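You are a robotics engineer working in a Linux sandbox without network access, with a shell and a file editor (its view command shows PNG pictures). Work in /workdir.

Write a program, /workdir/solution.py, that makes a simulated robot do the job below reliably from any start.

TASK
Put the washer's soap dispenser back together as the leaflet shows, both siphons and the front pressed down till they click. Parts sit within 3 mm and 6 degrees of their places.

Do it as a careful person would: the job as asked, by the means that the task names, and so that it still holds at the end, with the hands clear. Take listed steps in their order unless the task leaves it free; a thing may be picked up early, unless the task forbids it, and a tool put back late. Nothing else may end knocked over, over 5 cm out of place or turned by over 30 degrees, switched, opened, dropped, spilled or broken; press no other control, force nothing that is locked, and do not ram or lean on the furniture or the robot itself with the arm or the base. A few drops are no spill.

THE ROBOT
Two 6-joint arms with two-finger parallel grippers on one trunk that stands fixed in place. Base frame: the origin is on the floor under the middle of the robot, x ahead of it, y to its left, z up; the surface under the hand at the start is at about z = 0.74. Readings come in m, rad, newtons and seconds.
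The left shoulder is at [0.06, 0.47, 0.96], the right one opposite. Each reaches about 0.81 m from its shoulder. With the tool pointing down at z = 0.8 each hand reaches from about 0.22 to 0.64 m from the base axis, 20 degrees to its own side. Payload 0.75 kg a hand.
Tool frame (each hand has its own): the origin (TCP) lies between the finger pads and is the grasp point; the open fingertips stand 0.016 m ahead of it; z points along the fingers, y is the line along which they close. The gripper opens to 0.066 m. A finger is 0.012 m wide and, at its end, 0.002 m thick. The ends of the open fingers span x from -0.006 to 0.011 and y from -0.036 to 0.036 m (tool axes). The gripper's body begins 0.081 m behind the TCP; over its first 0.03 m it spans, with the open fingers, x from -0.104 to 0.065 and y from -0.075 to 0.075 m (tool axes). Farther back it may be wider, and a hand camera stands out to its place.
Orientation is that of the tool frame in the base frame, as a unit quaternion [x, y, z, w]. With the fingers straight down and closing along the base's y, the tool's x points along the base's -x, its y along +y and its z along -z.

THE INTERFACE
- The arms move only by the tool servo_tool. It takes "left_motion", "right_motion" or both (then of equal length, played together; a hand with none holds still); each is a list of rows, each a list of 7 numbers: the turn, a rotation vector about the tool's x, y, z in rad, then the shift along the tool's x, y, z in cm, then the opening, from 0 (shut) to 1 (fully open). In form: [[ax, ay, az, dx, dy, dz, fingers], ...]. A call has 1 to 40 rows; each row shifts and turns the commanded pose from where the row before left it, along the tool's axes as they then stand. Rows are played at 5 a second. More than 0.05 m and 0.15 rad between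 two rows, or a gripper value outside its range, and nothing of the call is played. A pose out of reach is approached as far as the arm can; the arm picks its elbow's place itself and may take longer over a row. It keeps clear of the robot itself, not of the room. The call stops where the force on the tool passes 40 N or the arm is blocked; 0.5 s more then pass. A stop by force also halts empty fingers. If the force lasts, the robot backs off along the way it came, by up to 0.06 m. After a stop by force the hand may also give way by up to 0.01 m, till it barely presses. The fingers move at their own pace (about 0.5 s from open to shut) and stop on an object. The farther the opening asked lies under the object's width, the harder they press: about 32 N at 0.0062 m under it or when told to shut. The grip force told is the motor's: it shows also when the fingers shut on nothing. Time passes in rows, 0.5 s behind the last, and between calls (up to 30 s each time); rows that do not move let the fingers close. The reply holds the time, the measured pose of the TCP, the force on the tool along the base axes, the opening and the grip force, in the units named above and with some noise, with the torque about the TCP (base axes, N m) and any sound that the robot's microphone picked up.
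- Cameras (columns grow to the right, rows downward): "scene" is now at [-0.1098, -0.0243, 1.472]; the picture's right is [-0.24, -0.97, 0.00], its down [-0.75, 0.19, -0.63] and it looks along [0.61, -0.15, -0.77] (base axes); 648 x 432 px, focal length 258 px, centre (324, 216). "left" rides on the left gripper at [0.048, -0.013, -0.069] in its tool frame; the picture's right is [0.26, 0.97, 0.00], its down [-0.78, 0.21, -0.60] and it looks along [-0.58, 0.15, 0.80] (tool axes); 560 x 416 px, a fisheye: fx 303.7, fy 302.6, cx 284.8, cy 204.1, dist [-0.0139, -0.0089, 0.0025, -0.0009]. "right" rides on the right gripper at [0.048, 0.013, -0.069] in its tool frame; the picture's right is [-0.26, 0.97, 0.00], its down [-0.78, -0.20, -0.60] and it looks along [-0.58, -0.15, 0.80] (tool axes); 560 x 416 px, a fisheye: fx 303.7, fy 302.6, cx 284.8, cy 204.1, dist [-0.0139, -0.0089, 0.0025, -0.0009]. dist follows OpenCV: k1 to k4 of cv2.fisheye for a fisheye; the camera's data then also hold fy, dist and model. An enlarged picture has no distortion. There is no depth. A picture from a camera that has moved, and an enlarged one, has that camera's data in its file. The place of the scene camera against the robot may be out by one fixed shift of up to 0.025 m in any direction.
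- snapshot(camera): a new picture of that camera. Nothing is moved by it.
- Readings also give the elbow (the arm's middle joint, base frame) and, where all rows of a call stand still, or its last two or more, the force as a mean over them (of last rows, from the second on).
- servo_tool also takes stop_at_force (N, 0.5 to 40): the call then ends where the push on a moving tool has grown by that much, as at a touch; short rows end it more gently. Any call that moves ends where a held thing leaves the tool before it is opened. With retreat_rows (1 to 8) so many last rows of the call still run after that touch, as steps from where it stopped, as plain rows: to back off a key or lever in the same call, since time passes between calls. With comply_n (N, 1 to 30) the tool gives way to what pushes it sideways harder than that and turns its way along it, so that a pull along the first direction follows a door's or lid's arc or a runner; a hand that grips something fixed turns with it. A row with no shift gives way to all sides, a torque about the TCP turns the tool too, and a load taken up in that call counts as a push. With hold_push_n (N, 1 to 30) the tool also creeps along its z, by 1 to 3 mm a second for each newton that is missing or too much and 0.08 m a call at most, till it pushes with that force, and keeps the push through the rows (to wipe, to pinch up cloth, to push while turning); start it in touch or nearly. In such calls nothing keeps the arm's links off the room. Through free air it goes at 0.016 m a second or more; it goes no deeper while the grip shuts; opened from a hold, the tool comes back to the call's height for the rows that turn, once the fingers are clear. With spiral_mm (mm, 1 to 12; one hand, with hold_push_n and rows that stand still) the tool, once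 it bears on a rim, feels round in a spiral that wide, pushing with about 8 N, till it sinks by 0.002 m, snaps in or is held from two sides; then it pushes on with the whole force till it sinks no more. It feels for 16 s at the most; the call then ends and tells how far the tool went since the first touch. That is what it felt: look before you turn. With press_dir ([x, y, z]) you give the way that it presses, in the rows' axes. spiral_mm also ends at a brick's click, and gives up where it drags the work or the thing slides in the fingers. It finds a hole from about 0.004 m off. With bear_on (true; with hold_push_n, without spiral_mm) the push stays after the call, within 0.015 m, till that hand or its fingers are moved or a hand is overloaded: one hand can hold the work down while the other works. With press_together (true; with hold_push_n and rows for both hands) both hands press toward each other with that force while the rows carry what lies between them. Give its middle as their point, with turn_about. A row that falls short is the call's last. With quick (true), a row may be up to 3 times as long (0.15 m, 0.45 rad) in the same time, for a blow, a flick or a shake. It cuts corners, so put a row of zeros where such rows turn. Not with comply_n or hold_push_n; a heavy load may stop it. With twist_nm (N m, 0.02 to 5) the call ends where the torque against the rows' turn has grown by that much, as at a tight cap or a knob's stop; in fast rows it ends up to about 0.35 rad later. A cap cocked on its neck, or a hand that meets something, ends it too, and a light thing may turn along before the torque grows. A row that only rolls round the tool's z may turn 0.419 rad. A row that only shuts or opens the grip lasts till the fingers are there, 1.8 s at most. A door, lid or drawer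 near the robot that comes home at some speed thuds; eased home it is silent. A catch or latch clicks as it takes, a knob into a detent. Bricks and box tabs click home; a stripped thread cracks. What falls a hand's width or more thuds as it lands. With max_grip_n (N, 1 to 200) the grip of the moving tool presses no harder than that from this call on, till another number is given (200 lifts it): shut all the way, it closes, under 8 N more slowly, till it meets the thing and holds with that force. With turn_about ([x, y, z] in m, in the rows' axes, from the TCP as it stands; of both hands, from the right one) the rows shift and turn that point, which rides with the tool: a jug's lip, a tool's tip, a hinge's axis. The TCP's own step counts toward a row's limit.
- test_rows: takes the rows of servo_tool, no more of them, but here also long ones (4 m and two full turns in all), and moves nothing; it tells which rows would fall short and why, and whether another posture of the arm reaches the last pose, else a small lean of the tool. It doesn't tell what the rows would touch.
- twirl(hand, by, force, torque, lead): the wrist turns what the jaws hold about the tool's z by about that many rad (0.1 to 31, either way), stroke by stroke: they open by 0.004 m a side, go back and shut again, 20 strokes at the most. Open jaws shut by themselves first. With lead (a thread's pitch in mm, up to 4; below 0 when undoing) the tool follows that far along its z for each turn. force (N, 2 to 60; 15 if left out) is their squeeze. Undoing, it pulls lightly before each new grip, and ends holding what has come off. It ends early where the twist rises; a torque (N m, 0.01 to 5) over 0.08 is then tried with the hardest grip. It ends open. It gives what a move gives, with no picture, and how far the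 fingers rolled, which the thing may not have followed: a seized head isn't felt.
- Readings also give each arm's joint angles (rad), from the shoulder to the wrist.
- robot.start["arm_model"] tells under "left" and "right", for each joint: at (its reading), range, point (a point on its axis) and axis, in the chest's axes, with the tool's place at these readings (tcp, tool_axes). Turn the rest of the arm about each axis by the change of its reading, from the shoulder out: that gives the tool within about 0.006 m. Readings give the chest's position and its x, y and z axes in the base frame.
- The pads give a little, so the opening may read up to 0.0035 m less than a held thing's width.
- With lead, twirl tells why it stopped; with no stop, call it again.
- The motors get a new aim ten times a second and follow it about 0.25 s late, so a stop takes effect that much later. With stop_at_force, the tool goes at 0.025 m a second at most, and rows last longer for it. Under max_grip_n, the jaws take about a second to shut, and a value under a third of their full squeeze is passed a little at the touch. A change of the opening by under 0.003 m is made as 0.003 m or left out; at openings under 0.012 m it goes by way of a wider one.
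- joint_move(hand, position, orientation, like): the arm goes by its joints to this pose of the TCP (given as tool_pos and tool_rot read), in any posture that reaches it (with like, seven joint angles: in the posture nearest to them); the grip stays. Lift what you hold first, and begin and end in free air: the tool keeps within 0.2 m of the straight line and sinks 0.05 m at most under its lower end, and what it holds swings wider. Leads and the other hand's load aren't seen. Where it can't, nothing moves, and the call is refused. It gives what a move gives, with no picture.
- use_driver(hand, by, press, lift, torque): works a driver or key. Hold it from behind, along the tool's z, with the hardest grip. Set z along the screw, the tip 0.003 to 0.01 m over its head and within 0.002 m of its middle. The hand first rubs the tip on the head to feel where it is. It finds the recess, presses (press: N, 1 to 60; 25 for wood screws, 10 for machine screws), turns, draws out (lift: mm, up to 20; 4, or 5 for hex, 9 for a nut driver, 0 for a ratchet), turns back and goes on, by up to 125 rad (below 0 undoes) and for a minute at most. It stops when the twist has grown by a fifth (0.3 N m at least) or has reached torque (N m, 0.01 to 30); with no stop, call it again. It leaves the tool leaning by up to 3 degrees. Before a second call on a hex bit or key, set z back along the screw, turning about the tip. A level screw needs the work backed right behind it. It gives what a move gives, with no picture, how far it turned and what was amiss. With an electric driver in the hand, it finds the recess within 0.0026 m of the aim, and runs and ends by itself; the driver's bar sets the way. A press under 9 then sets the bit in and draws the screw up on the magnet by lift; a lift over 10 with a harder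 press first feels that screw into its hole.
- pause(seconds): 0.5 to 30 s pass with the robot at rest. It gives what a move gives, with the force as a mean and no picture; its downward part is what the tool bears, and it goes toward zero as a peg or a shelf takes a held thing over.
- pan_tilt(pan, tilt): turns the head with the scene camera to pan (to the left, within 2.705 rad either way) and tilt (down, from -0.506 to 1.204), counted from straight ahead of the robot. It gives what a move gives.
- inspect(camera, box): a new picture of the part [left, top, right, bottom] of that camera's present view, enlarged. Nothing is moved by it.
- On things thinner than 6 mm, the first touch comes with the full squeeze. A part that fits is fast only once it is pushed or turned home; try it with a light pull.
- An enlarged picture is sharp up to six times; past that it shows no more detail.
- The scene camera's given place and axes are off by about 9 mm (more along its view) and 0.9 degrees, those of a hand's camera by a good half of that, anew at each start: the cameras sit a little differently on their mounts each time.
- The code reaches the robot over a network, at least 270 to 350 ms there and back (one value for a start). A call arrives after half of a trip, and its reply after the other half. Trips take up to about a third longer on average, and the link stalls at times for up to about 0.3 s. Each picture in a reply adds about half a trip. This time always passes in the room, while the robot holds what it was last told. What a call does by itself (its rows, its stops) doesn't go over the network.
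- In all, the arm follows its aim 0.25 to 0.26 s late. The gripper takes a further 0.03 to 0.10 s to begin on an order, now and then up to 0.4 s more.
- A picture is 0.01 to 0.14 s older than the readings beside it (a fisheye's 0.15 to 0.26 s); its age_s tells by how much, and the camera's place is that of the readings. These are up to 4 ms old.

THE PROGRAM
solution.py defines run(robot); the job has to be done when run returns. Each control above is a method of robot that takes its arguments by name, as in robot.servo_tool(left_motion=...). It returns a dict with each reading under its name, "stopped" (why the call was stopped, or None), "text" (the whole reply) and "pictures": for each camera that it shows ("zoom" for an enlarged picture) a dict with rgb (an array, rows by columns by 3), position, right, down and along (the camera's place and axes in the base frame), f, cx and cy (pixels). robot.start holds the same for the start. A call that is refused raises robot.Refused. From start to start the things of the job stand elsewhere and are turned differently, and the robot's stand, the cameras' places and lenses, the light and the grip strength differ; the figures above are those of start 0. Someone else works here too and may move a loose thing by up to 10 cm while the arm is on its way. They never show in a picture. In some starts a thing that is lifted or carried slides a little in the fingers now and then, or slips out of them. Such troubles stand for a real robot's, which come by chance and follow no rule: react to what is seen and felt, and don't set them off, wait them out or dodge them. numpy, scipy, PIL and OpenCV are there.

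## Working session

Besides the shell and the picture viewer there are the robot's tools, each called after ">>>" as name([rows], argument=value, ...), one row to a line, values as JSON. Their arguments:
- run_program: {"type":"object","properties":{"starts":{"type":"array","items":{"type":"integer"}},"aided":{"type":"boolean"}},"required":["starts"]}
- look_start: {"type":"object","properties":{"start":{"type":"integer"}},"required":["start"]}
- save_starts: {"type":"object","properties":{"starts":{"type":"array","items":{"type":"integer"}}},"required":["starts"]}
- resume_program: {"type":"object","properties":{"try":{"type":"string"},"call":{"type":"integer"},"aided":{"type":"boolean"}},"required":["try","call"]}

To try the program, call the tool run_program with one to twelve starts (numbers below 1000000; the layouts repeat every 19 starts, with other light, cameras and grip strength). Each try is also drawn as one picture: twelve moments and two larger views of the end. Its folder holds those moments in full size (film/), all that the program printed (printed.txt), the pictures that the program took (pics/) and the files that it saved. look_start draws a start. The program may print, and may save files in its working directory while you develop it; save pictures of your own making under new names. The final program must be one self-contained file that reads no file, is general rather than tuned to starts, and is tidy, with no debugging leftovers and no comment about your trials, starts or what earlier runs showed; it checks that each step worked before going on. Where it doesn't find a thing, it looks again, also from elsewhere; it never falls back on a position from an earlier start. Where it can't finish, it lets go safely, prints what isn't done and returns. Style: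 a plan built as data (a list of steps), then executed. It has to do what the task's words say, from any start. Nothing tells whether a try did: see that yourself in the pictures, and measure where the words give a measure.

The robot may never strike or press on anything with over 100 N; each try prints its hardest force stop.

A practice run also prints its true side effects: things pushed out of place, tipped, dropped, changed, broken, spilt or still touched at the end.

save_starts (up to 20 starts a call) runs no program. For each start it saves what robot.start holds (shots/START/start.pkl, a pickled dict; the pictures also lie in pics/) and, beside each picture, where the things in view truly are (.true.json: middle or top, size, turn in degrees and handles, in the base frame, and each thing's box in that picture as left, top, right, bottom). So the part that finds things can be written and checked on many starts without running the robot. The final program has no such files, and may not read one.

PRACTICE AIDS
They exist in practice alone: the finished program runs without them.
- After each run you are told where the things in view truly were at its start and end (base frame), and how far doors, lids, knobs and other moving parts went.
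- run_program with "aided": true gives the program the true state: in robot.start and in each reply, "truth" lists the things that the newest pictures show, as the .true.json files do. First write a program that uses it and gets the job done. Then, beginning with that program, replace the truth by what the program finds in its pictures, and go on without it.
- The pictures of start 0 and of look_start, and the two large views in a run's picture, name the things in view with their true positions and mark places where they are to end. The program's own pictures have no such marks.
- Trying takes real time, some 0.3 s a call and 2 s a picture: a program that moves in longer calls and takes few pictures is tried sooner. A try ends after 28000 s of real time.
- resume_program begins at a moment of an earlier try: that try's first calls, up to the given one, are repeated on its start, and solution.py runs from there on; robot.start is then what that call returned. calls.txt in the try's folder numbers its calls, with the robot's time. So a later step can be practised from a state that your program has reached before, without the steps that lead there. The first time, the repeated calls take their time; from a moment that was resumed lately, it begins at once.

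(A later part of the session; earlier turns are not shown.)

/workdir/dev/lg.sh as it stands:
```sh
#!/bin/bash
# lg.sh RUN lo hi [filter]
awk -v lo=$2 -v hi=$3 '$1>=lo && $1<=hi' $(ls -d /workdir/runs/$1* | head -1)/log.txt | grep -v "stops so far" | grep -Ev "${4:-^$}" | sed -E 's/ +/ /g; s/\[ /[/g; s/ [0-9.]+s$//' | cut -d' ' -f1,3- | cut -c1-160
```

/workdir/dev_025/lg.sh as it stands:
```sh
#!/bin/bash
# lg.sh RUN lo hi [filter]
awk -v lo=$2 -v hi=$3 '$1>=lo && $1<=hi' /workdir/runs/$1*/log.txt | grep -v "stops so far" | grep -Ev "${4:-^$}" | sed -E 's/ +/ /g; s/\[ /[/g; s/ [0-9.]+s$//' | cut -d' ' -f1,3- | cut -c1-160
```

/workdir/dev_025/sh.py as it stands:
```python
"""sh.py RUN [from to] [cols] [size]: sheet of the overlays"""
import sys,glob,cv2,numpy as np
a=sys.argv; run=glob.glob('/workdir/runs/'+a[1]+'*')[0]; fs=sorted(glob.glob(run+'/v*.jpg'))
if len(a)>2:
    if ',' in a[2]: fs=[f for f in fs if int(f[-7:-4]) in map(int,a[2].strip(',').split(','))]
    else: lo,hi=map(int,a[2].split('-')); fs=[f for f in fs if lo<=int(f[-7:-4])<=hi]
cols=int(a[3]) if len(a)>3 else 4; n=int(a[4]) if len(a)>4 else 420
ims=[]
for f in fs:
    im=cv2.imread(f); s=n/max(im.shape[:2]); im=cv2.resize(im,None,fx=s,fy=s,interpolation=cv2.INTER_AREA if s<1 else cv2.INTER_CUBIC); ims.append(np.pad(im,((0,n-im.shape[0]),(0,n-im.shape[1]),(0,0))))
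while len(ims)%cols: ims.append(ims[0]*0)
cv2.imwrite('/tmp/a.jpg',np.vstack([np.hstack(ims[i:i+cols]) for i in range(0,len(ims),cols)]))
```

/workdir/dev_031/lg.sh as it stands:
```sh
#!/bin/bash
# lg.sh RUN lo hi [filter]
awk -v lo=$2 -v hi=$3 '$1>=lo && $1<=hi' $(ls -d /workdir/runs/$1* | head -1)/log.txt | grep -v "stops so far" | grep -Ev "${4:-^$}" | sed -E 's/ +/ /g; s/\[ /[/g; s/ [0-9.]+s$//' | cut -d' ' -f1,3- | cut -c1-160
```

```bash
cd /workdir; for s in 2 3; do echo "## $s"; grep -E "DROPPED|SEARCHED|TRUTH|TROUBLE|choose|hand_over|press|== put" runs/032_start$s/log.txt | sed -E 's/ +/ /g' | cut -c1-150; done
```

```text
## 2
 29 76 == put_in insert
 29 76 choose right tab True thick 6.0 hold [ 0. 0.2 58.9] tool (314.3 -147.0 799.6) yaw 161.8 tilt 20.4
 51 137 DROPPED insert
 52 142 !! TROUBLE the insert has slipped out of the fingers
 60 173 SEARCHED (389.3 -91.8 777.9) yaw 104.6 tilt 3.9
 61 173 TRUTH insert [393. -95. 778.] -78.0 0
 61 173 == put_in insert
 61 173 choose right tab True thick 6.0 hold [ 0. 0.2 58.9] tool (390.1 -93.4 804.7) yaw -164.7 tilt 21.5
100 290 press clicked False after 2
104 295 == put_in bleach siphon
104 295 choose right tab True thick 6.0 hold [-1.1 0. 56.6] tool (329.1 -238.0 801.1) yaw -99.4 tilt 15.0
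120 342 DROPPED bleach siphon
121 347 !! TROUBLE the bleach siphon has slipped out of the fingers
129 374 SEARCHED (268.5 -84.4 760.0) yaw 110.8 tilt 137.7
130 374 TRUTH bleach siphon [272. -81. 763.] 113.0 138
130 374 == put_in bleach siphon
130 374 choose right tab False thick 14.0 hold [0. 4.3 0.4] tool (254.2 -90.2 783.4) yaw -155.9 tilt 5.9
154 450 !! TROUBLE the right hand cannot reach there
157 465 == put_in bleach siphon
177 527 hand_over done
197 571 press clicked True after 10
199 576 == put_in softener siphon
199 576 choose right tab True thick 6.0 hold [ 1.1 0. 56.6] tool (414.8 -265.6 800.4) yaw 80.5 tilt 15.0
221 636 DROPPED softener siphon
222 643 !! TROUBLE the softener siphon has slipped out of the fingers
231 675 SEARCHED (255.6 -238.8 766.2) yaw -172.0 tilt 132.1
232 675 TRUTH softener siphon [ 258. -236. 769.] 6.0 132
232 675 == put_in softener siphon
232 675 choose right tab False thick 14.0 hold [6. 0. 1.5] tool (240.1 -240.9 788.5) yaw -172.9 tilt 12.1
240 708 !! TROUBLE the softener siphon is not where it was
248 741 SEARCHED (255.5 -238.6 766.0) yaw 7.7 tilt 131.9
249 741 TRUTH softener siphon [ 258. -236. 769.] 6.0 132
249 741 == put_in softener siphon
249 741 choose right tab False thick 14.0 hold [-9.5 0. 7.5] tool (246.7 -239.8 786.8) yaw 6.9 tilt 11.9
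264 788 !! TROUBLE the right hand cannot reach there
266 795 == put_in softener siphon
288 862 hand_over done
288 862 !! TROUBLE the left hand cannot reach there
291 874 == put_in softener siphon
317 937 press clicked True after 6
319 942 == put_in divider
319 942 choose right tab True thick 27.6 hold [-0.2 0. 64.4] tool (371.7 -330.6 807.4) yaw -100.9 tilt 20.0
340 1000 DROPPED divider
341 1007 !! TROUBLE the divider has slipped out of the fingers
354 1059 SEARCHED (662.1 -238.2 739.5) yaw -58.2 tilt 86.5
355 1059 TRUTH divider [ 659. -236. 743.] -60.0 88
355 1059 == put_in divider
355 1059 choose None
355 1059 !! TROUBLE no hand can take the divider where it lies
360 1087 SEARCHED (661.9 -238.2 740.2) yaw -58.7 tilt 87.0
361 1087 TRUTH divider [ 659. -236. 743.] -60.0 88
361 1087 == put_in divider
361 1087 choose None
361 1087 !! TROUBLE no hand can take the divider where it lies
366 1116 SEARCHED (661.9 -238.3 740.1) yaw -58.8 tilt 87.0
367 1116 TRUTH divider [ 659. -236. 743.] -60.0 88
367 1116 == put_in divider
367 1116 choose None
367 1116 !! TROUBLE no hand can take the divider where it lies
372 1146 SEARCHED (662.2 -238.2 739.7) yaw -58.0 tilt 86.5
373 1146 TRUTH divider [ 659. -236. 743.] -60.0 88
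373 1146 == put_in divider
373 1146 choose None
373 1146 !! TROUBLE no hand can take the divider where it lies
378 1173 SEARCHED (661.8 -238.1 740.1) yaw -58.8 tilt 87.0
379 1173 TRUTH divider [ 659. -236. 743.] -60.0 88
379 1173 == put_in divider
379 1173 choose None
379 1173 !! TROUBLE no hand can take the divider where it lies
379 1173 == put_in front
379 1173 choose right tab True thick 18.0 hold [ 4. 3.5 75. ] tool (348.0 -406.8 819.4) yaw -9.5 tilt 0.1
397 1224 DROPPED front
398 1228 !! TROUBLE the front has slipped out of the fingers
406 1255 SEARCHED (417.5 49.6 757.1) yaw -92.7 tilt 91.0
407 1255 TRUTH front [ 243. -254. 757.] -10.0 92
407 1255 == put_in front
407 1255 choose None
407 1255 !! TROUBLE no hand can take the front where it lies
412 1275 SEARCHED (413.3 52.1 751.4) yaw -90.5 tilt 94.5
413 1275 TRUTH front [ 243. -254. 757.] -10.0 92
413 1275 == put_in front
413 1275 choose None
413 1275 !! TROUBLE no hand can take the front where it lies
418 1293 SEARCHED (422.0 44.8 752.1) yaw -90.0 tilt 90.8
419 1293 TRUTH front [ 243. -254. 757.] -10.0 92
419 1293 == put_in front
419 1293 choose None
419 1293 !! TROUBLE no hand can take the front where it lies
424 1314 SEARCHED (414.8 50.2 753.9) yaw 92.5 tilt 94.6
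425 1314 TRUTH front [ 243. -254. 757.] -10.0 92
425 1314 == put_in front
425 1314 choose None
425 1314 !! TROUBLE no hand can take the front where it lies
430 1331 SEARCHED (421.7 44.4 754.3) yaw 88.6 tilt 92.8
431 1331 TRUTH front [ 243. -254. 757.] -10.0 92
431 1331 == put_in front
431 1331 choose None
431 1331 !! TROUBLE no hand can take the front where it lies
## 3
 14 34 !! TROUBLE the tray is not where it was
 37 98 == put_in insert
 37 98 choose right tab True thick 6.0 hold [ 0. 0.2 58.9] tool (381.9 -115.4 799.1) yaw -116.4 tilt 18.5
 41 112 choose right tab True thick 6.0 hold [-0. -1.1 58.6] tool (368.8 -99.9 802.7) yaw 60.3 tilt 16.0
 58 159 DROPPED insert
 59 163 !! TROUBLE the insert has slipped out of the fingers
 67 194 SEARCHED (347.8 -91.1 775.4) yaw 41.9 tilt 1.7
 68 194 TRUTH insert [348. -92. 778.] -138.0 0
 68 194 == put_in insert
 68 194 choose right tab True thick 6.0 hold [ 0. 0.2 58.9] tool (348.5 -91.1 802.3) yaw 131.7 tilt 21.4
 93 267 press clicked False after 2
 97 272 == put_in bleach siphon
 97 272 choose right tab True thick 6.0 hold [-1.1 0. 56.6] tool (389.7 -238.3 804.6) yaw -100.1 tilt 15.1
113 320 DROPPED bleach siphon
114 325 !! TROUBLE the bleach siphon has slipped out of the fingers
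122 351 SEARCHED (436.7 -173.7 769.1) yaw -65.2 tilt 117.8
123 351 TRUTH bleach siphon [ 436. -173. 771.] 114.0 118
123 351 == put_in bleach siphon
123 351 choose right tab False thick 14.0 hold [-9.5 0. 7.5] tool (431.0 -161.3 787.0) yaw -66.1 tilt 2.3
163 475 hand_over done
187 537 press clicked True after 9
189 542 == put_in softener siphon
189 542 choose right tab True thick 6.0 hold [ 1.1 0. 56.6] tool (462.9 -227.4 804.6) yaw 85.3 tilt 14.4
206 590 DROPPED softener siphon
207 595 !! TROUBLE the softener siphon has slipped out of the fingers
215 627 SEARCHED (398.7 -152.2 766.4) yaw -0.5 tilt 54.3
216 627 TRUTH softener siphon [ 398. -152. 768.] -180.0 55
216 627 == put_in softener siphon
216 627 choose right tab True thick 6.0 hold [ 0.2 0. 56.9] tool (422.2 -152.3 783.1) yaw -0.4 tilt 34.3
217 636 !! TROUBLE the right hand cannot reach there
217 636 == put_in softener siphon
217 636 choose right tab True thick 6.0 hold [ 0.2 0. 56.9] tool (422.2 -152.3 783.1) yaw -0.4 tilt 34.3
218 639 !! TROUBLE the right hand cannot reach there
218 639 == put_in softener siphon
218 639 choose right tab True thick 6.0 hold [ 0.2 0. 56.9] tool (422.2 -152.3 783.1) yaw -0.4 tilt 34.3
219 642 !! TROUBLE the right hand cannot reach there
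219 642 == put_in softener siphon
219 642 choose right tab True thick 6.0 hold [ 0.2 0. 56.9] tool (422.2 -152.3 783.1) yaw -0.4 tilt 34.3
220 644 !! TROUBLE the right hand cannot reach there
220 644 == put_in softener siphon
220 644 choose right tab True thick 6.0 hold [ 0.2 0. 56.9] tool (422.2 -152.3 783.1) yaw -0.4 tilt 34.3
221 647 !! TROUBLE the right hand cannot reach there
221 647 == put_in divider
221 647 choose right tab True thick 27.6 hold [ 1.5 -0. 64.5] tool (418.7 -297.7 807.9) yaw -96.2 tilt 30.8
239 694 DROPPED divider
240 701 !! TROUBLE the divider has slipped out of the fingers
248 729 SEARCHED (277.4 -176.5 739.7) yaw -9.2 tilt 88.5
249 729 TRUTH divider [ 277. -176. 743.] -7.0 88
249 729 == put_in divider
249 729 choose right tab False thick 58.0 hold [-13.3 -0.1 19.6] tool (264.8 -174.5 752.7) yaw 172.3 tilt 4.8
281 841 hand_over done
281 841 !! TROUBLE the left hand cannot reach there
284 854 == put_in divider
300 894 press clicked False after 2
304 899 == put_in front
304 899 choose right tab True thick 18.0 hold [ 4. 3.5 75. ] tool (405.1 -376.4 824.3) yaw -4.8 tilt 1.1
321 944 DROPPED front
322 951 !! TROUBLE the front has slipped out of the fingers
330 980 SEARCHED (419.2 -96.3 765.3) yaw 80.6 tilt 89.4
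331 980 TRUTH front [ 336. -283. 759.] 174.0 88
331 980 == put_in front
331 980 choose None
331 980 !! TROUBLE no hand can take the front where it lies
336 1000 SEARCHED (424.6 -95.7 765.0) yaw 82.0 tilt 89.3
337 1000 TRUTH front [ 336. -283. 759.] 174.0 88
337 1000 == put_in front
337 1000 choose None
337 1000 !! TROUBLE no hand can take the front where it lies
342 1018 SEARCHED (399.0 67.4 774.9) yaw -90.1 tilt 2.3
343 1018 TRUTH front [ 336. -283. 759.] 174.0 88
343 1018 == put_in front
343 1018 choose left tab True thick 18.0 hold [ 4. 3.5 75. ] tool (402.2 64.7 810.0) yaw -0.1 tilt 2.3
354 1049 !! TROUBLE the front is not where it was
361 1075 SEARCHED (407.3 -17.0 761.9) yaw 89.9 tilt 3.3
362 1075 TRUTH front [ 336. -283. 759.] 174.0 88
362 1075 == put_in front
362 1075 choose right tab True thick 18.0 hold [ 4. 3.5 75. ] tool (404.6 -14.9 797.2) yaw 179.9 tilt 3.3
381 1136 !! TROUBLE the right hand has missed the front
390 1168 SEARCHED (423.6 -107.1 763.6) yaw 83.8 tilt 90.5
391 1168 TRUTH front [ 336. -283. 759.] 174.0 88
391 1168 == put_in front
391 1168 choose None
391 1168 !! TROUBLE no hand can take the front where it lies
```

```bash
cd /workdir; for s in 5 7; do echo "## $s"; grep -E "DROPPED|SEARCHED|TRUTH|TROUBLE|choose|hand_over|press" runs/032_start$s/log.txt | sed -E 's/ +/ /g' | cut -c1-150; done
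```

```text
## 5
 28 87 choose right tab True thick 6.0 hold [-0. -0.6 59. ] tool (496.1 -92.3 793.5) yaw 118.2 tilt 24.3
 48 139 DROPPED insert
 49 142 !! TROUBLE the insert has slipped out of the fingers
 57 173 SEARCHED (447.8 -77.8 768.9) yaw 17.1 tilt 88.6
 58 173 TRUTH insert [452. -77. 770.] 20.0 87
 58 173 choose right tab False thick 40.0 hold [-33.5 28. 20. ] tool (412.6 -76.0 797.3) yaw -161.8 tilt 1.8
 67 212 !! TROUBLE the insert is not where it was
 75 247 SEARCHED (415.3 -131.3 769.6) yaw 21.9 tilt 88.7
 76 247 TRUTH insert [ 420. -131. 770.] 25.0 87
 76 247 choose right tab False thick 40.0 hold [-33.5 28. 20. ] tool (380.0 -132.4 797.8) yaw -157.3 tilt 1.5
 88 292 !! TROUBLE the right hand cannot reach there
107 354 hand_over done
123 393 press clicked False after 2
127 398 choose right tab True thick 6.0 hold [-1.1 0. 56.6] tool (385.0 -199.6 801.2) yaw -100.3 tilt 15.1
146 453 DROPPED bleach siphon
147 458 !! TROUBLE the bleach siphon has slipped out of the fingers
155 486 SEARCHED (385.0 -97.4 773.0) yaw -51.5 tilt 6.1
156 486 TRUTH bleach siphon [390. -96. 774.] -49.0 0
156 486 choose right tab True thick 6.0 hold [ 1.1 0. 56.6] tool (388.2 -99.8 801.3) yaw -51.2 tilt 9.6
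187 562 press clicked True after 8
189 567 choose right tab True thick 6.0 hold [ 1.1 0. 56.6] tool (475.1 -219.2 801.0) yaw 80.3 tilt 14.8
204 603 DROPPED softener siphon
205 608 !! TROUBLE the softener siphon has slipped out of the fingers
213 635 SEARCHED (397.0 -130.2 765.6) yaw 85.3 tilt 54.8
214 635 TRUTH softener siphon [ 397. -128. 768.] -92.0 55
214 635 choose right tab True thick 6.0 hold [-2.3 0. 56.9] tool (398.5 -108.0 784.1) yaw 85.5 tilt 19.8
319 872 !! TROUBLE the softener siphon does not go into its seat
361 966 press clicked True after 9
363 971 choose right tab True thick 27.6 hold [ 1.5 -0. 64.5] tool (430.0 -281.2 808.3) yaw -100.5 tilt 30.8
380 1013 DROPPED divider
381 1018 !! TROUBLE the divider has slipped out of the fingers
389 1052 SEARCHED (306.4 5.5 751.5) yaw -89.7 tilt 89.6
390 1052 TRUTH divider [ 100. -151. 49.] 5.0 88
390 1052 choose right tab False thick 58.0 hold [-13.2 0.1 19.5] tool (306.4 18.1 764.6) yaw 88.5 tilt 5.9
396 1082 !! TROUBLE something is under the right hand
403 1112 SEARCHED (303.7 12.0 754.0) yaw -75.8 tilt 88.9
404 1112 TRUTH divider [ 100. -151. 49.] 5.0 88
404 1112 choose right tab False thick 58.0 hold [-14.8 1.6 19.6] tool (301.6 24.8 768.4) yaw 89.0 tilt 16.9
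409 1136 !! TROUBLE something is under the right hand
451 1332 SEARCHED (575.3 -468.9 775.5) yaw -133.4 tilt 160.9
452 1332 TRUTH divider [ 100. -151. 49.] 5.0 88
452 1332 choose right tab False thick 58.0 hold [-6.9 -0. 5.2] tool (578.5 -467.4 802.9) yaw -95.2 tilt 8.7
466 1386 !! TROUBLE the divider is not where it was
508 1570 SEARCHED (565.1 -476.8 769.4) yaw 69.8 tilt 86.2
509 1570 TRUTH divider [ 100. -151. 49.] 5.0 88
509 1570 choose right tab False thick 3.2 hold [ 0. 30.3 18.5] tool (550.6 -467.9 797.9) yaw -6.2 tilt 16.8
526 1622 !! TROUBLE the divider is not where it was
533 1651 SEARCHED (566.6 -439.4 778.0) yaw 97.8 tilt 147.5
534 1651 TRUTH divider [ 100. -151. 49.] 5.0 88
534 1651 choose right tab False thick 3.2 hold [ 0. -12.9 10.8] tool (544.4 -439.9 789.0) yaw 0.3 tilt 4.2
541 1680 !! TROUBLE the divider is not where it was
543 1687 choose right tab True thick 18.0 hold [ 4. 3.5 75. ] tool (410.5 -361.9 820.7) yaw -9.9 tilt 0.2
558 1721 DROPPED front
559 1727 !! TROUBLE the front has slipped out of the fingers
567 1752 SEARCHED (394.7 -130.4 762.0) yaw -12.0 tilt 91.8
568 1752 TRUTH front [ 361. -251. 759.] 115.0 98
568 1752 choose None
568 1752 !! TROUBLE no hand can take the front where it lies
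573 1767 SEARCHED (360.4 -247.6 758.3) yaw -94.4 tilt 98.6
574 1767 TRUTH front [ 361. -251. 759.] 115.0 98
574 1767 choose None
574 1767 !! TROUBLE no hand can take the front where it lies
579 1782 SEARCHED (360.2 -247.4 758.7) yaw -93.8 tilt 98.4
580 1782 TRUTH front [ 361. -251. 759.] 115.0 98
580 1782 choose None
580 1782 !! TROUBLE no hand can take the front where it lies
585 1797 SEARCHED (360.6 -247.5 756.3) yaw 90.8 tilt 83.6
586 1797 TRUTH front [ 361. -251. 759.] 115.0 98
586 1797 choose None
586 1797 !! TROUBLE no hand can take the front where it lies
591 1811 SEARCHED (360.3 -247.7 758.2) yaw -94.6 tilt 98.5
592 1811 TRUTH front [ 361. -251. 759.] 115.0 98
592 1811 choose None
592 1811 !! TROUBLE no hand can take the front where it lies
## 7
 31 76 choose right tab True thick 6.0 hold [ 0. 0.2 58.9] tool (369.2 -105.4 791.3) yaw 153.4 tilt 20.4
 52 131 DROPPED insert
 53 137 !! TROUBLE the insert has slipped out of the fingers
 61 167 SEARCHED (312.5 -141.3 776.6) yaw 10.7 tilt 3.0
 62 167 TRUTH insert [ 318. -148. 776.] -166.0 5
 62 167 choose right tab True thick 6.0 hold [-0. -0.2 58.9] tool (311.4 -142.5 803.4) yaw -79.8 tilt 18.6
107 294 press clicked False after 2
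111 299 choose right tab True thick 6.0 hold [ 1.1 0. 56.6] tool (376.6 -210.4 802.2) yaw 89.3 tilt 14.8
127 338 DROPPED bleach siphon
128 343 !! TROUBLE the bleach siphon has slipped out of the fingers
136 370 SEARCHED (373.8 -131.4 773.4) yaw 54.8 tilt 2.5
137 370 TRUTH bleach siphon [ 373. -133. 774.] -122.0 0
137 370 choose right tab True thick 6.0 hold [ 1.9 0. 56.2] tool (373.9 -130.6 801.7) yaw 54.9 tilt 12.4
172 455 press clicked True after 9
174 460 choose right tab True thick 6.0 hold [ 1.1 0. 56.6] tool (482.0 -218.0 801.1) yaw 88.9 tilt 14.7
195 509 DROPPED softener siphon
196 516 !! TROUBLE the softener siphon has slipped out of the fingers
205 546 SEARCHED (521.0 -222.6 764.4) yaw 90.3 tilt 148.6
206 546 TRUTH softener siphon [ 519. -224. 766.] -93.0 150
206 546 choose right tab False thick 14.0 hold [ 0. 2.5 -0.3] tool (508.3 -222.1 789.9) yaw 174.9 tilt 4.9
219 590 !! TROUBLE the right hand cannot reach there
241 663 hand_over done
265 720 press clicked True after 8
267 724 choose right tab True thick 27.6 hold [ 0.6 -0. 64.5] tool (438.5 -289.3 806.9) yaw -92.8 tilt 25.6
287 781 DROPPED divider
288 785 !! TROUBLE the divider has slipped out of the fingers
296 818 SEARCHED (304.3 0.9 775.9) yaw 161.6 tilt 1.9
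297 818 TRUTH divider [ 287. -281. 772.] -29.0 1
297 818 choose right tab True thick 27.6 hold [-0.6 0. 64.5] tool (304.8 -0.4 808.4) yaw 162.0 tilt 25.6
301 842 !! TROUBLE the divider is not where it was
308 879 SEARCHED (292.2 1.4 764.8) yaw 8.6 tilt 74.1
309 879 TRUTH divider [ 287. -281. 772.] -29.0 1
309 879 choose right tab False thick 58.0 hold [-7.5 -0. 28.1] tool (286.4 0.2 770.7) yaw -0.1 tilt 11.9
312 897 !! TROUBLE the divider is not where it was
318 928 SEARCHED (301.7 1.1 769.4) yaw -12.6 tilt 45.9
319 928 TRUTH divider [ 287. -281. 772.] -29.0 1
319 928 choose right tab True thick 27.6 hold [-0.6 0. 64.5] tool (324.5 -0.6 792.4) yaw -11.2 tilt 21.4
320 941 !! TROUBLE the right hand cannot reach there
320 941 choose right tab True thick 27.6 hold [-0.6 0. 64.5] tool (324.5 -0.6 792.4) yaw -11.2 tilt 21.4
321 946 !! TROUBLE the right hand cannot reach there
321 946 choose right tab True thick 27.6 hold [-0.6 0. 64.5] tool (324.5 -0.6 792.4) yaw -11.2 tilt 21.4
322 950 !! TROUBLE the right hand cannot reach there
322 950 choose right tab True thick 18.0 hold [ 4. 3.5 75. ] tool (429.8 -369.4 820.5) yaw -0.9 tilt 0.5
336 980 !! TROUBLE the right hand was stopped: stopped in row 12 (right hand): the held thing left the tool; the commanded pose is now the measured on
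344 996 SEARCHED (440.0 -360.8 784.9) yaw -93.5 tilt 1.4
345 996 TRUTH front [ 435. -364. 786.] -91.0 0
345 996 choose right tab True thick 18.0 hold [ 4. 3.5 75. ] tool (442.4 -365.4 819.9) yaw -3.5 tilt 1.4
362 1037 DROPPED front
363 1042 !! TROUBLE the front has slipped out of the fingers
371 1065 SEARCHED (411.5 -176.5 763.2) yaw 45.0 tilt 86.7
372 1065 TRUTH front [ 410. -178. 765.] 89.0 95
372 1065 choose None
372 1065 !! TROUBLE no hand can take the front where it lies
377 1082 SEARCHED (411.6 -176.6 763.3) yaw 44.8 tilt 86.6
378 1082 TRUTH front [ 410. -178. 765.] 89.0 95
378 1082 choose None
378 1082 !! TROUBLE no hand can take the front where it lies
383 1098 SEARCHED (411.9 -176.6 762.9) yaw 45.1 tilt 87.1
384 1098 TRUTH front [ 410. -178. 765.] 89.0 95
384 1098 choose None
384 1098 !! TROUBLE no hand can take the front where it lies
389 1115 SEARCHED (411.8 -176.5 763.4) yaw 44.7 tilt 86.7
390 1115 TRUTH front [ 410. -178. 765.] 89.0 95
390 1115 choose None
390 1115 !! TROUBLE no hand can take the front where it lies
```

```bash
cd /workdir; cat > dev/t37.py <<'E'
import glob,re,collections
tot=collections.Counter(); 
for r in sorted(glob.glob('/workdir/runs/02[3-7]*')+glob.glob('/workdir/runs/03[12]*')):
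    try: L=open(r+'/log.txt').read().splitlines()
    except OSError: continue
    out=[]; t0=None; name=''; z0={'insert':48.5,'bleach s':48,'softener':48,'divider':55.5,'front':66}
    for l in L:
        try: t=int(l[4:9]); s=l[10:].strip()
        except: continue
        if s.startswith('== put_in'): name=s[10:18]
        if s.startswith('== bring'): name=''
        if name and s.startswith('grip 0.0') and t0 is None and float(s.split()[-1])>1: t0=t; z=z0[name]; tot['carries']+=1
        if t0 is not None and s.startswith('see_both') and 'pads' in s:
            zz=float(re.findall(r'-?[\d.]+',s.split('pads')[1])[2])
            if zz-z>2.5: out.append('%s+%.0f@%d'%(name[:3],zz-z,t-t0)); z=zz
        if t0 is not None and ('left the tool' in s or 'slipped out' in s) and s.startswith('!!'): out.append('%s OUT@%d(n%s)'%(name[:3],t-t0,l[:3])); t0=None
        if 'DROPPED' in s: t0=None
        if t0 is not None and s.startswith('press'): tot['time']+=t-t0; t0=None
    tot['tries']+=1
    if out: print(r[14:],' '.join(out))
print(tot)
E
python3 dev/t37.py
```

```text
023_start1 ins+5@9 div+3@11 div+3@43
023_start2 ins+5@9 ins+5@35 ble+9@10 sof+8@45 div+10@10 fro+4@10 fro+5@301
023_start3 ins+5@7
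023_start4 ins+4@8 ins+3@18 ble+4@10 ble+6@22 sof+3@20 div+10@11 div+3@55 div OUT@90(n201) div+12@37 fro+7@11
024_start4 div+6@11
024_start7 fro+3@20
026_start13 ins+6@28 sof+4@11 div+3@11 fro OUT@3(n169) fro+4@62
026_start16 ins+7@17
026_start17 ins OUT@7(n 40)
026_start19 ins+6@11 fro+4@26
027_start15 ins+4@11 ble+5@15 div+10@10 div+6@21 fro+14@289
031_start21 fro+5@35
031_start25 ins+17@11 ins+4@32 ins OUT@58(n 66) ins+12@38 ins+4@62 ble+6@11 ble+3@22 div+4@11 div+7@21
031_start26 ble+5@30 sof+10@11 fro+8@37
031_start28 ins+3@18 ins+5@28
032_start2 sof+4@98 sof+5@108
032_start7 sof+4@87 sof+4@107 fro OUT@3(n336)
Counter({'time': 12072, 'carries': 188, 'tries': 37})
```

```bash
cd /workdir; dev/lg.sh 032_start7 326 338; dev/lg.sh 032_start2 145 200 "find|_bear|grip"; echo; dev/lg.sh 032_start2 276 292 "_bear|grip"
```

```text
326 grip 36.0 -> 36.1
328 settle x2 bend 1.94 miss [0.6 -0.1 -0.5] mm [0.2 -0.1 -0.3] deg
329 find front q0.73 m6.0 (436.5 -363.7 744.7) yaw -94.4 tilt 3.1 d [-1.1 -2.5 0.9] mm [-1.3 0.2 -0.5] deg
331 settle x2 bend 1.94 miss [-0. -0.8 -0.1] mm [-0.2 -0. -0.1] deg
332 find front q0.76 m6.1 (436.1 -363.8 744.4) yaw -94.4 tilt 2.8 d [-0.4 -0.2 -0.4] mm [-0.1 0.3 0. ] deg
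333 shift [1.3 0.1 -26.2] short [-0.1 -0.3 0.4] F [0.7 0.8 2.8]
334 find front q0.63 m5.0 (435.3 -364.2 744.4) yaw -94.6 tilt 2.8 d [-0.9 -0.4 0.1] mm [-0.2 0. -0.2] deg
335 grip 0.0 -> 17.5
336 > stopped in row 12 (right hand): the held thing left the tool; the commanded pose is now the measured one
336 !! TROUBLE the right hand was stopped: stopped in row 12 (right hand): the held thing left the tool; the commanded pose is now the measured one
336 == recover
337 grip 0.0 -> 0.0
338 grip 15.0 -> 14.8
148 settle x5 bend 1.68 miss [-0.1 -0.4 1.4] mm [0.1 -0.2 0.2] deg
150 shift [-2.5 -1.6 -22.5] short [-0.1 0. -0.2] F [-0.1 1.2 2.7]
153 move (254.3 -89.5 894.7) yaw -156.2 tilt 7.1 bend 1.61 miss [-0.6 2.2 -1.8] mm [0.3 -0. 0.2] deg
154 move (253.7 -87.3 930.0) yaw -156.0 tilt 6.9 bend 1.55 miss [-0.7 -0.3 -2.3] mm [-0. 0.1 0. ] deg
154 !! TROUBLE the right hand cannot reach there
154 == recover
157 move (420.0 -380.0 1020.0) yaw 0.0 tilt 0.0 bend 1.66 miss [-1. 2.4 -4.4] mm [0.9 0.4 0.4] deg
157 == put_in bleach siphon
158 move (419.0 -377.6 1015.6) yaw 0.4 tilt 1.0 bend 1.66 miss [0.7 2.4 -2. ] mm [0.7 0.3 -0.1] deg
160 move (380.0 -20.0 970.0) yaw -109.5 tilt 82.2 bend 1.87 miss [0.8 -1.9 -6.1] mm [-1. 0.9 -0.3] deg
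162 move (411.9 67.8 1029.0) yaw 13.2 tilt 48.9 bend 1.50 miss [0.4 1.3 -4.2] mm [0.2 0.4 -0.4] deg
167 settle x3 bend 1.59 miss [-0.3 0.2 1.3] mm [0.2 -0. -0.1] deg
169 settle x1 bend 1.60 miss [-0.2 0.4 -0.2] mm [0.2 -0.2 -0.2] deg
171 shift [-4.4 -15.8 -13. ] short [-0.9 -0.1 0.7] F [-3.4 5.9 -0.9]
175 shift [-0.4 -69.2 10.8] short [2.5 -1.6 1.8] F [5. 4.8 -4.3]
177 move (420.0 -380.0 1020.0) yaw 0.0 tilt 0.0 bend 1.66 miss [-0.5 2. -3.7] mm [1. 0.4 -0.2] deg
177 hand_over done
178 move (374.6 37.9 904.5) yaw 1.0 tilt 14.9 bend 1.28 miss [1.1 -1.2 1.2] mm [-0.1 -0.2 0.2] deg
179 fit bleach siphon q0.75 first 0.75 d [-2.5 0.2 3.9] mm [0.3 -2.5 0.1] deg
179 level bias [0.1 2.5 3.5]
179 see_both off seat [-10.2 -54.1 99.4] mm [0.4 2.4 1.3] deg pads [-1.1 0.4 50.1] mm 
180 move (367.6 -18.0 907.7) yaw -0.1 tilt 12.4 bend 0.92 miss [0.5 -0.7 -1.2] mm [0.1 -0.4 0.3] deg
181 settle x1 bend 1.01 miss [0.9 -1.8 -1.8] mm [0.1 -0.4 0.2] deg
182 fit bleach siphon q0.70 first 0.70 d [0.8 0.1 0. ] mm [-0.2 1.1 -0.2] deg
182 see_both off seat [-0.6 1.7 43.6] mm [-0.4 -0.3 0.4] deg pads [-1. 0.4 50.3] mm 
183 settle x1 bend 1.06 miss [0.2 0.5 1. ] mm [-0.2 0.2 0.1] deg
184 fit bleach siphon q0.68 first 0.68 d [-0.2 -0.1 -0.1] mm [0.2 -0.4 0.1] deg
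184 see_both off seat [-0.1 -0.3 33.3] mm [0.3 0.3 0.1] deg pads [-1.2 0.4 50.2] mm 
184 line_up 4 calls
185 shift [-0.1 -0. -11.3] short [0.1 -0.9 0.6] F [0.7 2.2 2.6]
186 shift [-0.1 -0. -11. ] short [0.6 -0.7 -1.1] F [1. -1.4 2.8]
187 shift [-0.1 -0. -11. ] short [0.2 -0.1 -1.4] F [0.7 -0.7 3.3]
195 > heard: snap
197 press clicked True after 10
199 move (367.3 -17.6 864.4) yaw 0.4 tilt 12.6 bend 1.02 miss [0.7 -0.4 0.6] mm [0.2 -0.1 -0. ] deg
199 == put_in softener siphon
199 choose right tab True thick 6.0 hold [1.1 0. 56.6] tool (414.8 -265.6 800.4) yaw 80.5 tilt 15.0
200 move (420.0 330.0 1020.0) yaw 0.0 tilt 0.0 bend 1.64 miss [-3.7 -1.1 0.1] mm [-0.8 -0. -0.3] deg

276 settle x2 bend 1.95 miss [-0.6 -0.6 -0.6] mm [-0.4 -0.2 0.2] deg
277 find softener siphon q0.60 m6.1 (366.4 -12.4 943.4) yaw 105.0 tilt 51.0 d [-3.1 2.1 -0.2] mm [1.6 -0.2 0.2] deg
280 settle x3 bend 1.94 miss [-0.5 0.4 -0. ] mm [0.1 0.2 0.2] deg
281 find softener siphon q0.63 m6.4 (366.9 -11.7 943.9) yaw 105.3 tilt 51.2 d [0.6 0.7 0.5] mm [-0.2 -0.1 0.3] deg
282 shift [1.5 -15.8 -12.7] short [-0.2 -1.1 1. ] F [-4.1 5.3 2.1]
283 find softener siphon q0.63 m6.2 (365.1 -12.1 944.3) yaw 104.7 tilt 51.6 d [-1.8 -0.4 0.4] mm [-0.4 -0.2 -0.5] deg
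286 shift [0.3 -64.4 27.5] short [1.9 -1.6 2.9] F [5.6 4.7 -1.9]
288 move (420.0 -380.0 1020.0) yaw 0.0 tilt 0.0 bend 1.66 miss [-2.1 0.9 -3.4] mm [0.5 0.4 0.2] deg
288 hand_over done
288 !! TROUBLE the left hand cannot reach there
288 == recover
291 move (420.0 330.0 1020.0) yaw 0.0 tilt 0.0 bend 1.63 miss [-0.9 -0.2 0.3] mm [-0.4 -0.5 0.5] deg
291 == put_in softener siphon
292 move (292.0 32.7 904.7) yaw -0.2 tilt 13.7 bend 1.47 miss [0.7 -1.2 2.2] mm [-0. -0.9 0.5] deg
```

```bash
cd /workdir; cat dev/sh.py; cat dev/lib.py | head -60; ls runs/032_start2/v*.jpg | tail -22 | tr '\n' ' '; ls runs/032_start3/v3[2-9]*.jpg | tr '\n' ' '
```

```text
"""sh.py RUN [from to] [cols] [size]: sheet of the overlays"""
import sys,glob,cv2,numpy as np
a=sys.argv; run=sorted(glob.glob('/workdir/runs/'+a[1]+'*'))[0]; fs=sorted(glob.glob(run+'/v*.jpg'))
if len(a)>2:
    if ',' in a[2]: fs=[f for f in fs if int(f[-7:-4]) in map(int,a[2].strip(',').split(','))]
    else: lo,hi=map(int,a[2].split('-')); fs=[f for f in fs if lo<=int(f[-7:-4])<=hi]
cols=int(a[3]) if len(a)>3 else 4; n=int(a[4]) if len(a)>4 else 420
ims=[]
for f in fs:
    im=cv2.imread(f); s=n/max(im.shape[:2]); im=cv2.resize(im,None,fx=s,fy=s,interpolation=cv2.INTER_AREA if s<1 else cv2.INTER_CUBIC); ims.append(np.pad(im,((0,n-im.shape[0]),(0,n-im.shape[1]),(0,0))))
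while len(ims)%cols: ims.append(ims[0]*0)
cv2.imwrite('/tmp/a.jpg',np.vstack([np.hstack(ims[i:i+cols]) for i in range(0,len(ims),cols)]))
import os,pickle
D=os.path.dirname(os.path.abspath(__file__))
for _f in ('p1_geom','p2_shape','p3_view','p4_chain','p5_arm','p6_things','p7_job'): exec(compile(open(f'{D}/{_f}.py').read(),_f,'exec'))
def draw(v,items,s=1.0,gain=None,txt=''):
    im=v.rgb[:,:,::-1]; im=np.clip(im*(gain or 235/np.percentile(im,99)),0,255).astype('u1')
    im=cv2.resize(im,None,fx=s,fy=s,interpolation=cv2.INTER_CUBIC)
    for it in items:
        pl,px,n,sg=v.edges(it[0],it[1],it[2] if len(it)>2 else ())
        for p,g in zip(px,sg): cv2.circle(im,tuple(np.rint(((p+.5)*s-.5)*16).astype(int)),int(16*.9),(0,0,255) if g else (255,0,255),-1,cv2.LINE_AA,4)
    cv2.putText(im,txt,(5,16),0,.5,(0,0,0),3);cv2.putText(im,txt,(5,16),0,.5,(255,255,255),1)
    return im
def sheet(ims,out,cols=4):
    h=max(i.shape[0] for i in ims);w=max(i.shape[1] for i in ims)
    ims=[np.pad(i,((0,h-i.shape[0]),(0,w-i.shape[1]),(0,0))) for i in ims]
    while len(ims)%cols: ims.append(ims[0]*0)
    cv2.imwrite(out,np.vstack([np.hstack(ims[i:i+cols]) for i in range(0,len(ims),cols)]))
np.set_printoptions(precision=2,suppress=True,linewidth=170)
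def fmt(d): return f'{d[:3]*1e3} mm {d[3:]/DEG} deg'
def rd(r,h): return pose(r[h+'_tool_pos'],Rotation.from_quat(r[h+'_tool_rot']).as_rotvec())
def unfish(c,f=450,n=560):
    u,v=np.meshgrid(np.arange(n),np.arange(n)); x=(u+.5-n/2)/f; y=(v+.5-n/2)/f; r=np.hypot(x,y); t=np.arctan(r); k=c['dist']; td=t*(1+k[0]*t**2+k[1]*t**4+k[2]*t**6+k[3]*t**8)
    im=cv2.remap(c['rgb'],(c['cx']-.5+c['f']*td*x/r).astype('f4'),(c['cy']-.5+c['fy']*td*y/r).astype('f4'),cv2.INTER_CUBIC)
    return {**c,'rgb':im,'f':f,'cx':n/2,'cy':n/2}
import json,glob
def views(run):
    """{n: (View, calls, items)} of a run"""
    run=sorted(glob.glob('/workdir/runs/'+run+'*'))[0]; rec=[]
    with open(run+'/views.pkl','rb') as f:
        while True:
            try: rec.append(pickle.load(f))
            except EOFError: break
    out={}
    for png,f,c,n,tag,cam,hid,calls,items in rec:
        v=View(dict(rgb=cv2.imdecode(png,1),f=f,cx=c[0]+.5,cy=c[1]+.5,right=cam[:3,0],down=cam[:3,1],along=cam[:3,2],position=cam[:3,3])); v.tag=tag
        v.hidden=np.unpackbits(hid)[:v.hidden.size].reshape(v.hidden.shape).copy()
        out[n]=v,[(SHAPES[s],g,a,{**k,**{w:[(SHAPES[o],T) for o,T in k.get(w,())] for w in ('others','riders')}}) for s,g,a,k in calls],[(SHAPES.get(s),T,[(SHAPES[o],U) for o,U in oo],q) for s,T,oo,q in items]
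    return out
runs/032_start2/v356.jpg runs/032_start2/v359.jpg runs/032_start2/v362.jpg runs/032_start2/v365.jpg runs/032_start2/v368.jpg runs/032_start2/v371.jpg runs/032_start2/v374.jpg runs/032_start2/v377.jpg runs/032_start2/v382.jpg runs/032_start2/v387.jpg runs/032_start2/v389.jpg runs/032_start2/v391.jpg runs/032_start2/v402.jpg runs/032_start2/v405.jpg runs/032_start2/v408.jpg runs/032_start2/v411.jpg runs/032_start2/v414.jpg runs/032_start2/v417.jpg runs/032_start2/v420.jpg runs/032_start2/v423.jpg runs/032_start2/v426.jpg runs/032_start2/v429.jpg runs/032_start3/v326.jpg runs/032_start3/v329.jpg runs/032_start3/v332.jpg runs/032_start3/v335.jpg runs/032_start3/v338.jpg runs/032_start3/v341.jpg runs/032_start3/v346.jpg runs/032_start3/v352.jpg runs/032_start3/v354.jpg runs/032_start3/v357.jpg runs/032_start3/v360.jpg runs/032_start3/v366.jpg runs/032_start3/v370.jpg runs/032_start3/v374.jpg runs/032_start3/v378.jpg runs/032_start3/v380.jpg runs/032_start3/v386.jpg runs/032_start3/v389.jpg 
```

```bash
cd /workdir; python3 - <<'E'
import cv2,numpy as np
fs=['032_start2/v402','032_start2/v405','032_start3/v326','032_start3/v329','032_start5/v563','032_start5/v572','032_start7/v367','032_start7/v370','032_start7/v292']
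ims=[]
for f in fs:
    im=cv2.imread('runs/'+f+'.jpg')
    if im is None: print('no',f); im=np.zeros((10,10,3),'u1')
    s=520/im.shape[1]; im=cv2.resize(im,None,fx=s,fy=s,interpolation=cv2.INTER_AREA)[:412]; ims.append(np.pad(im,((0,412-im.shape[0]),(0,0),(0,0))))
cv2.imwrite('/tmp/a.jpg',np.vstack([np.hstack(ims[i:i+3]) for i in (0,3,6)]))
E
ls runs/032_start5/v5[56]*.jpg runs/032_start7/v29*.jpg| tr '\n' ' '
```

```text
runs/032_start5/v550.jpg runs/032_start5/v552.jpg runs/032_start5/v563.jpg runs/032_start5/v566.jpg runs/032_start5/v569.jpg runs/032_start7/v292.jpg runs/032_start7/v295.jpg 
```

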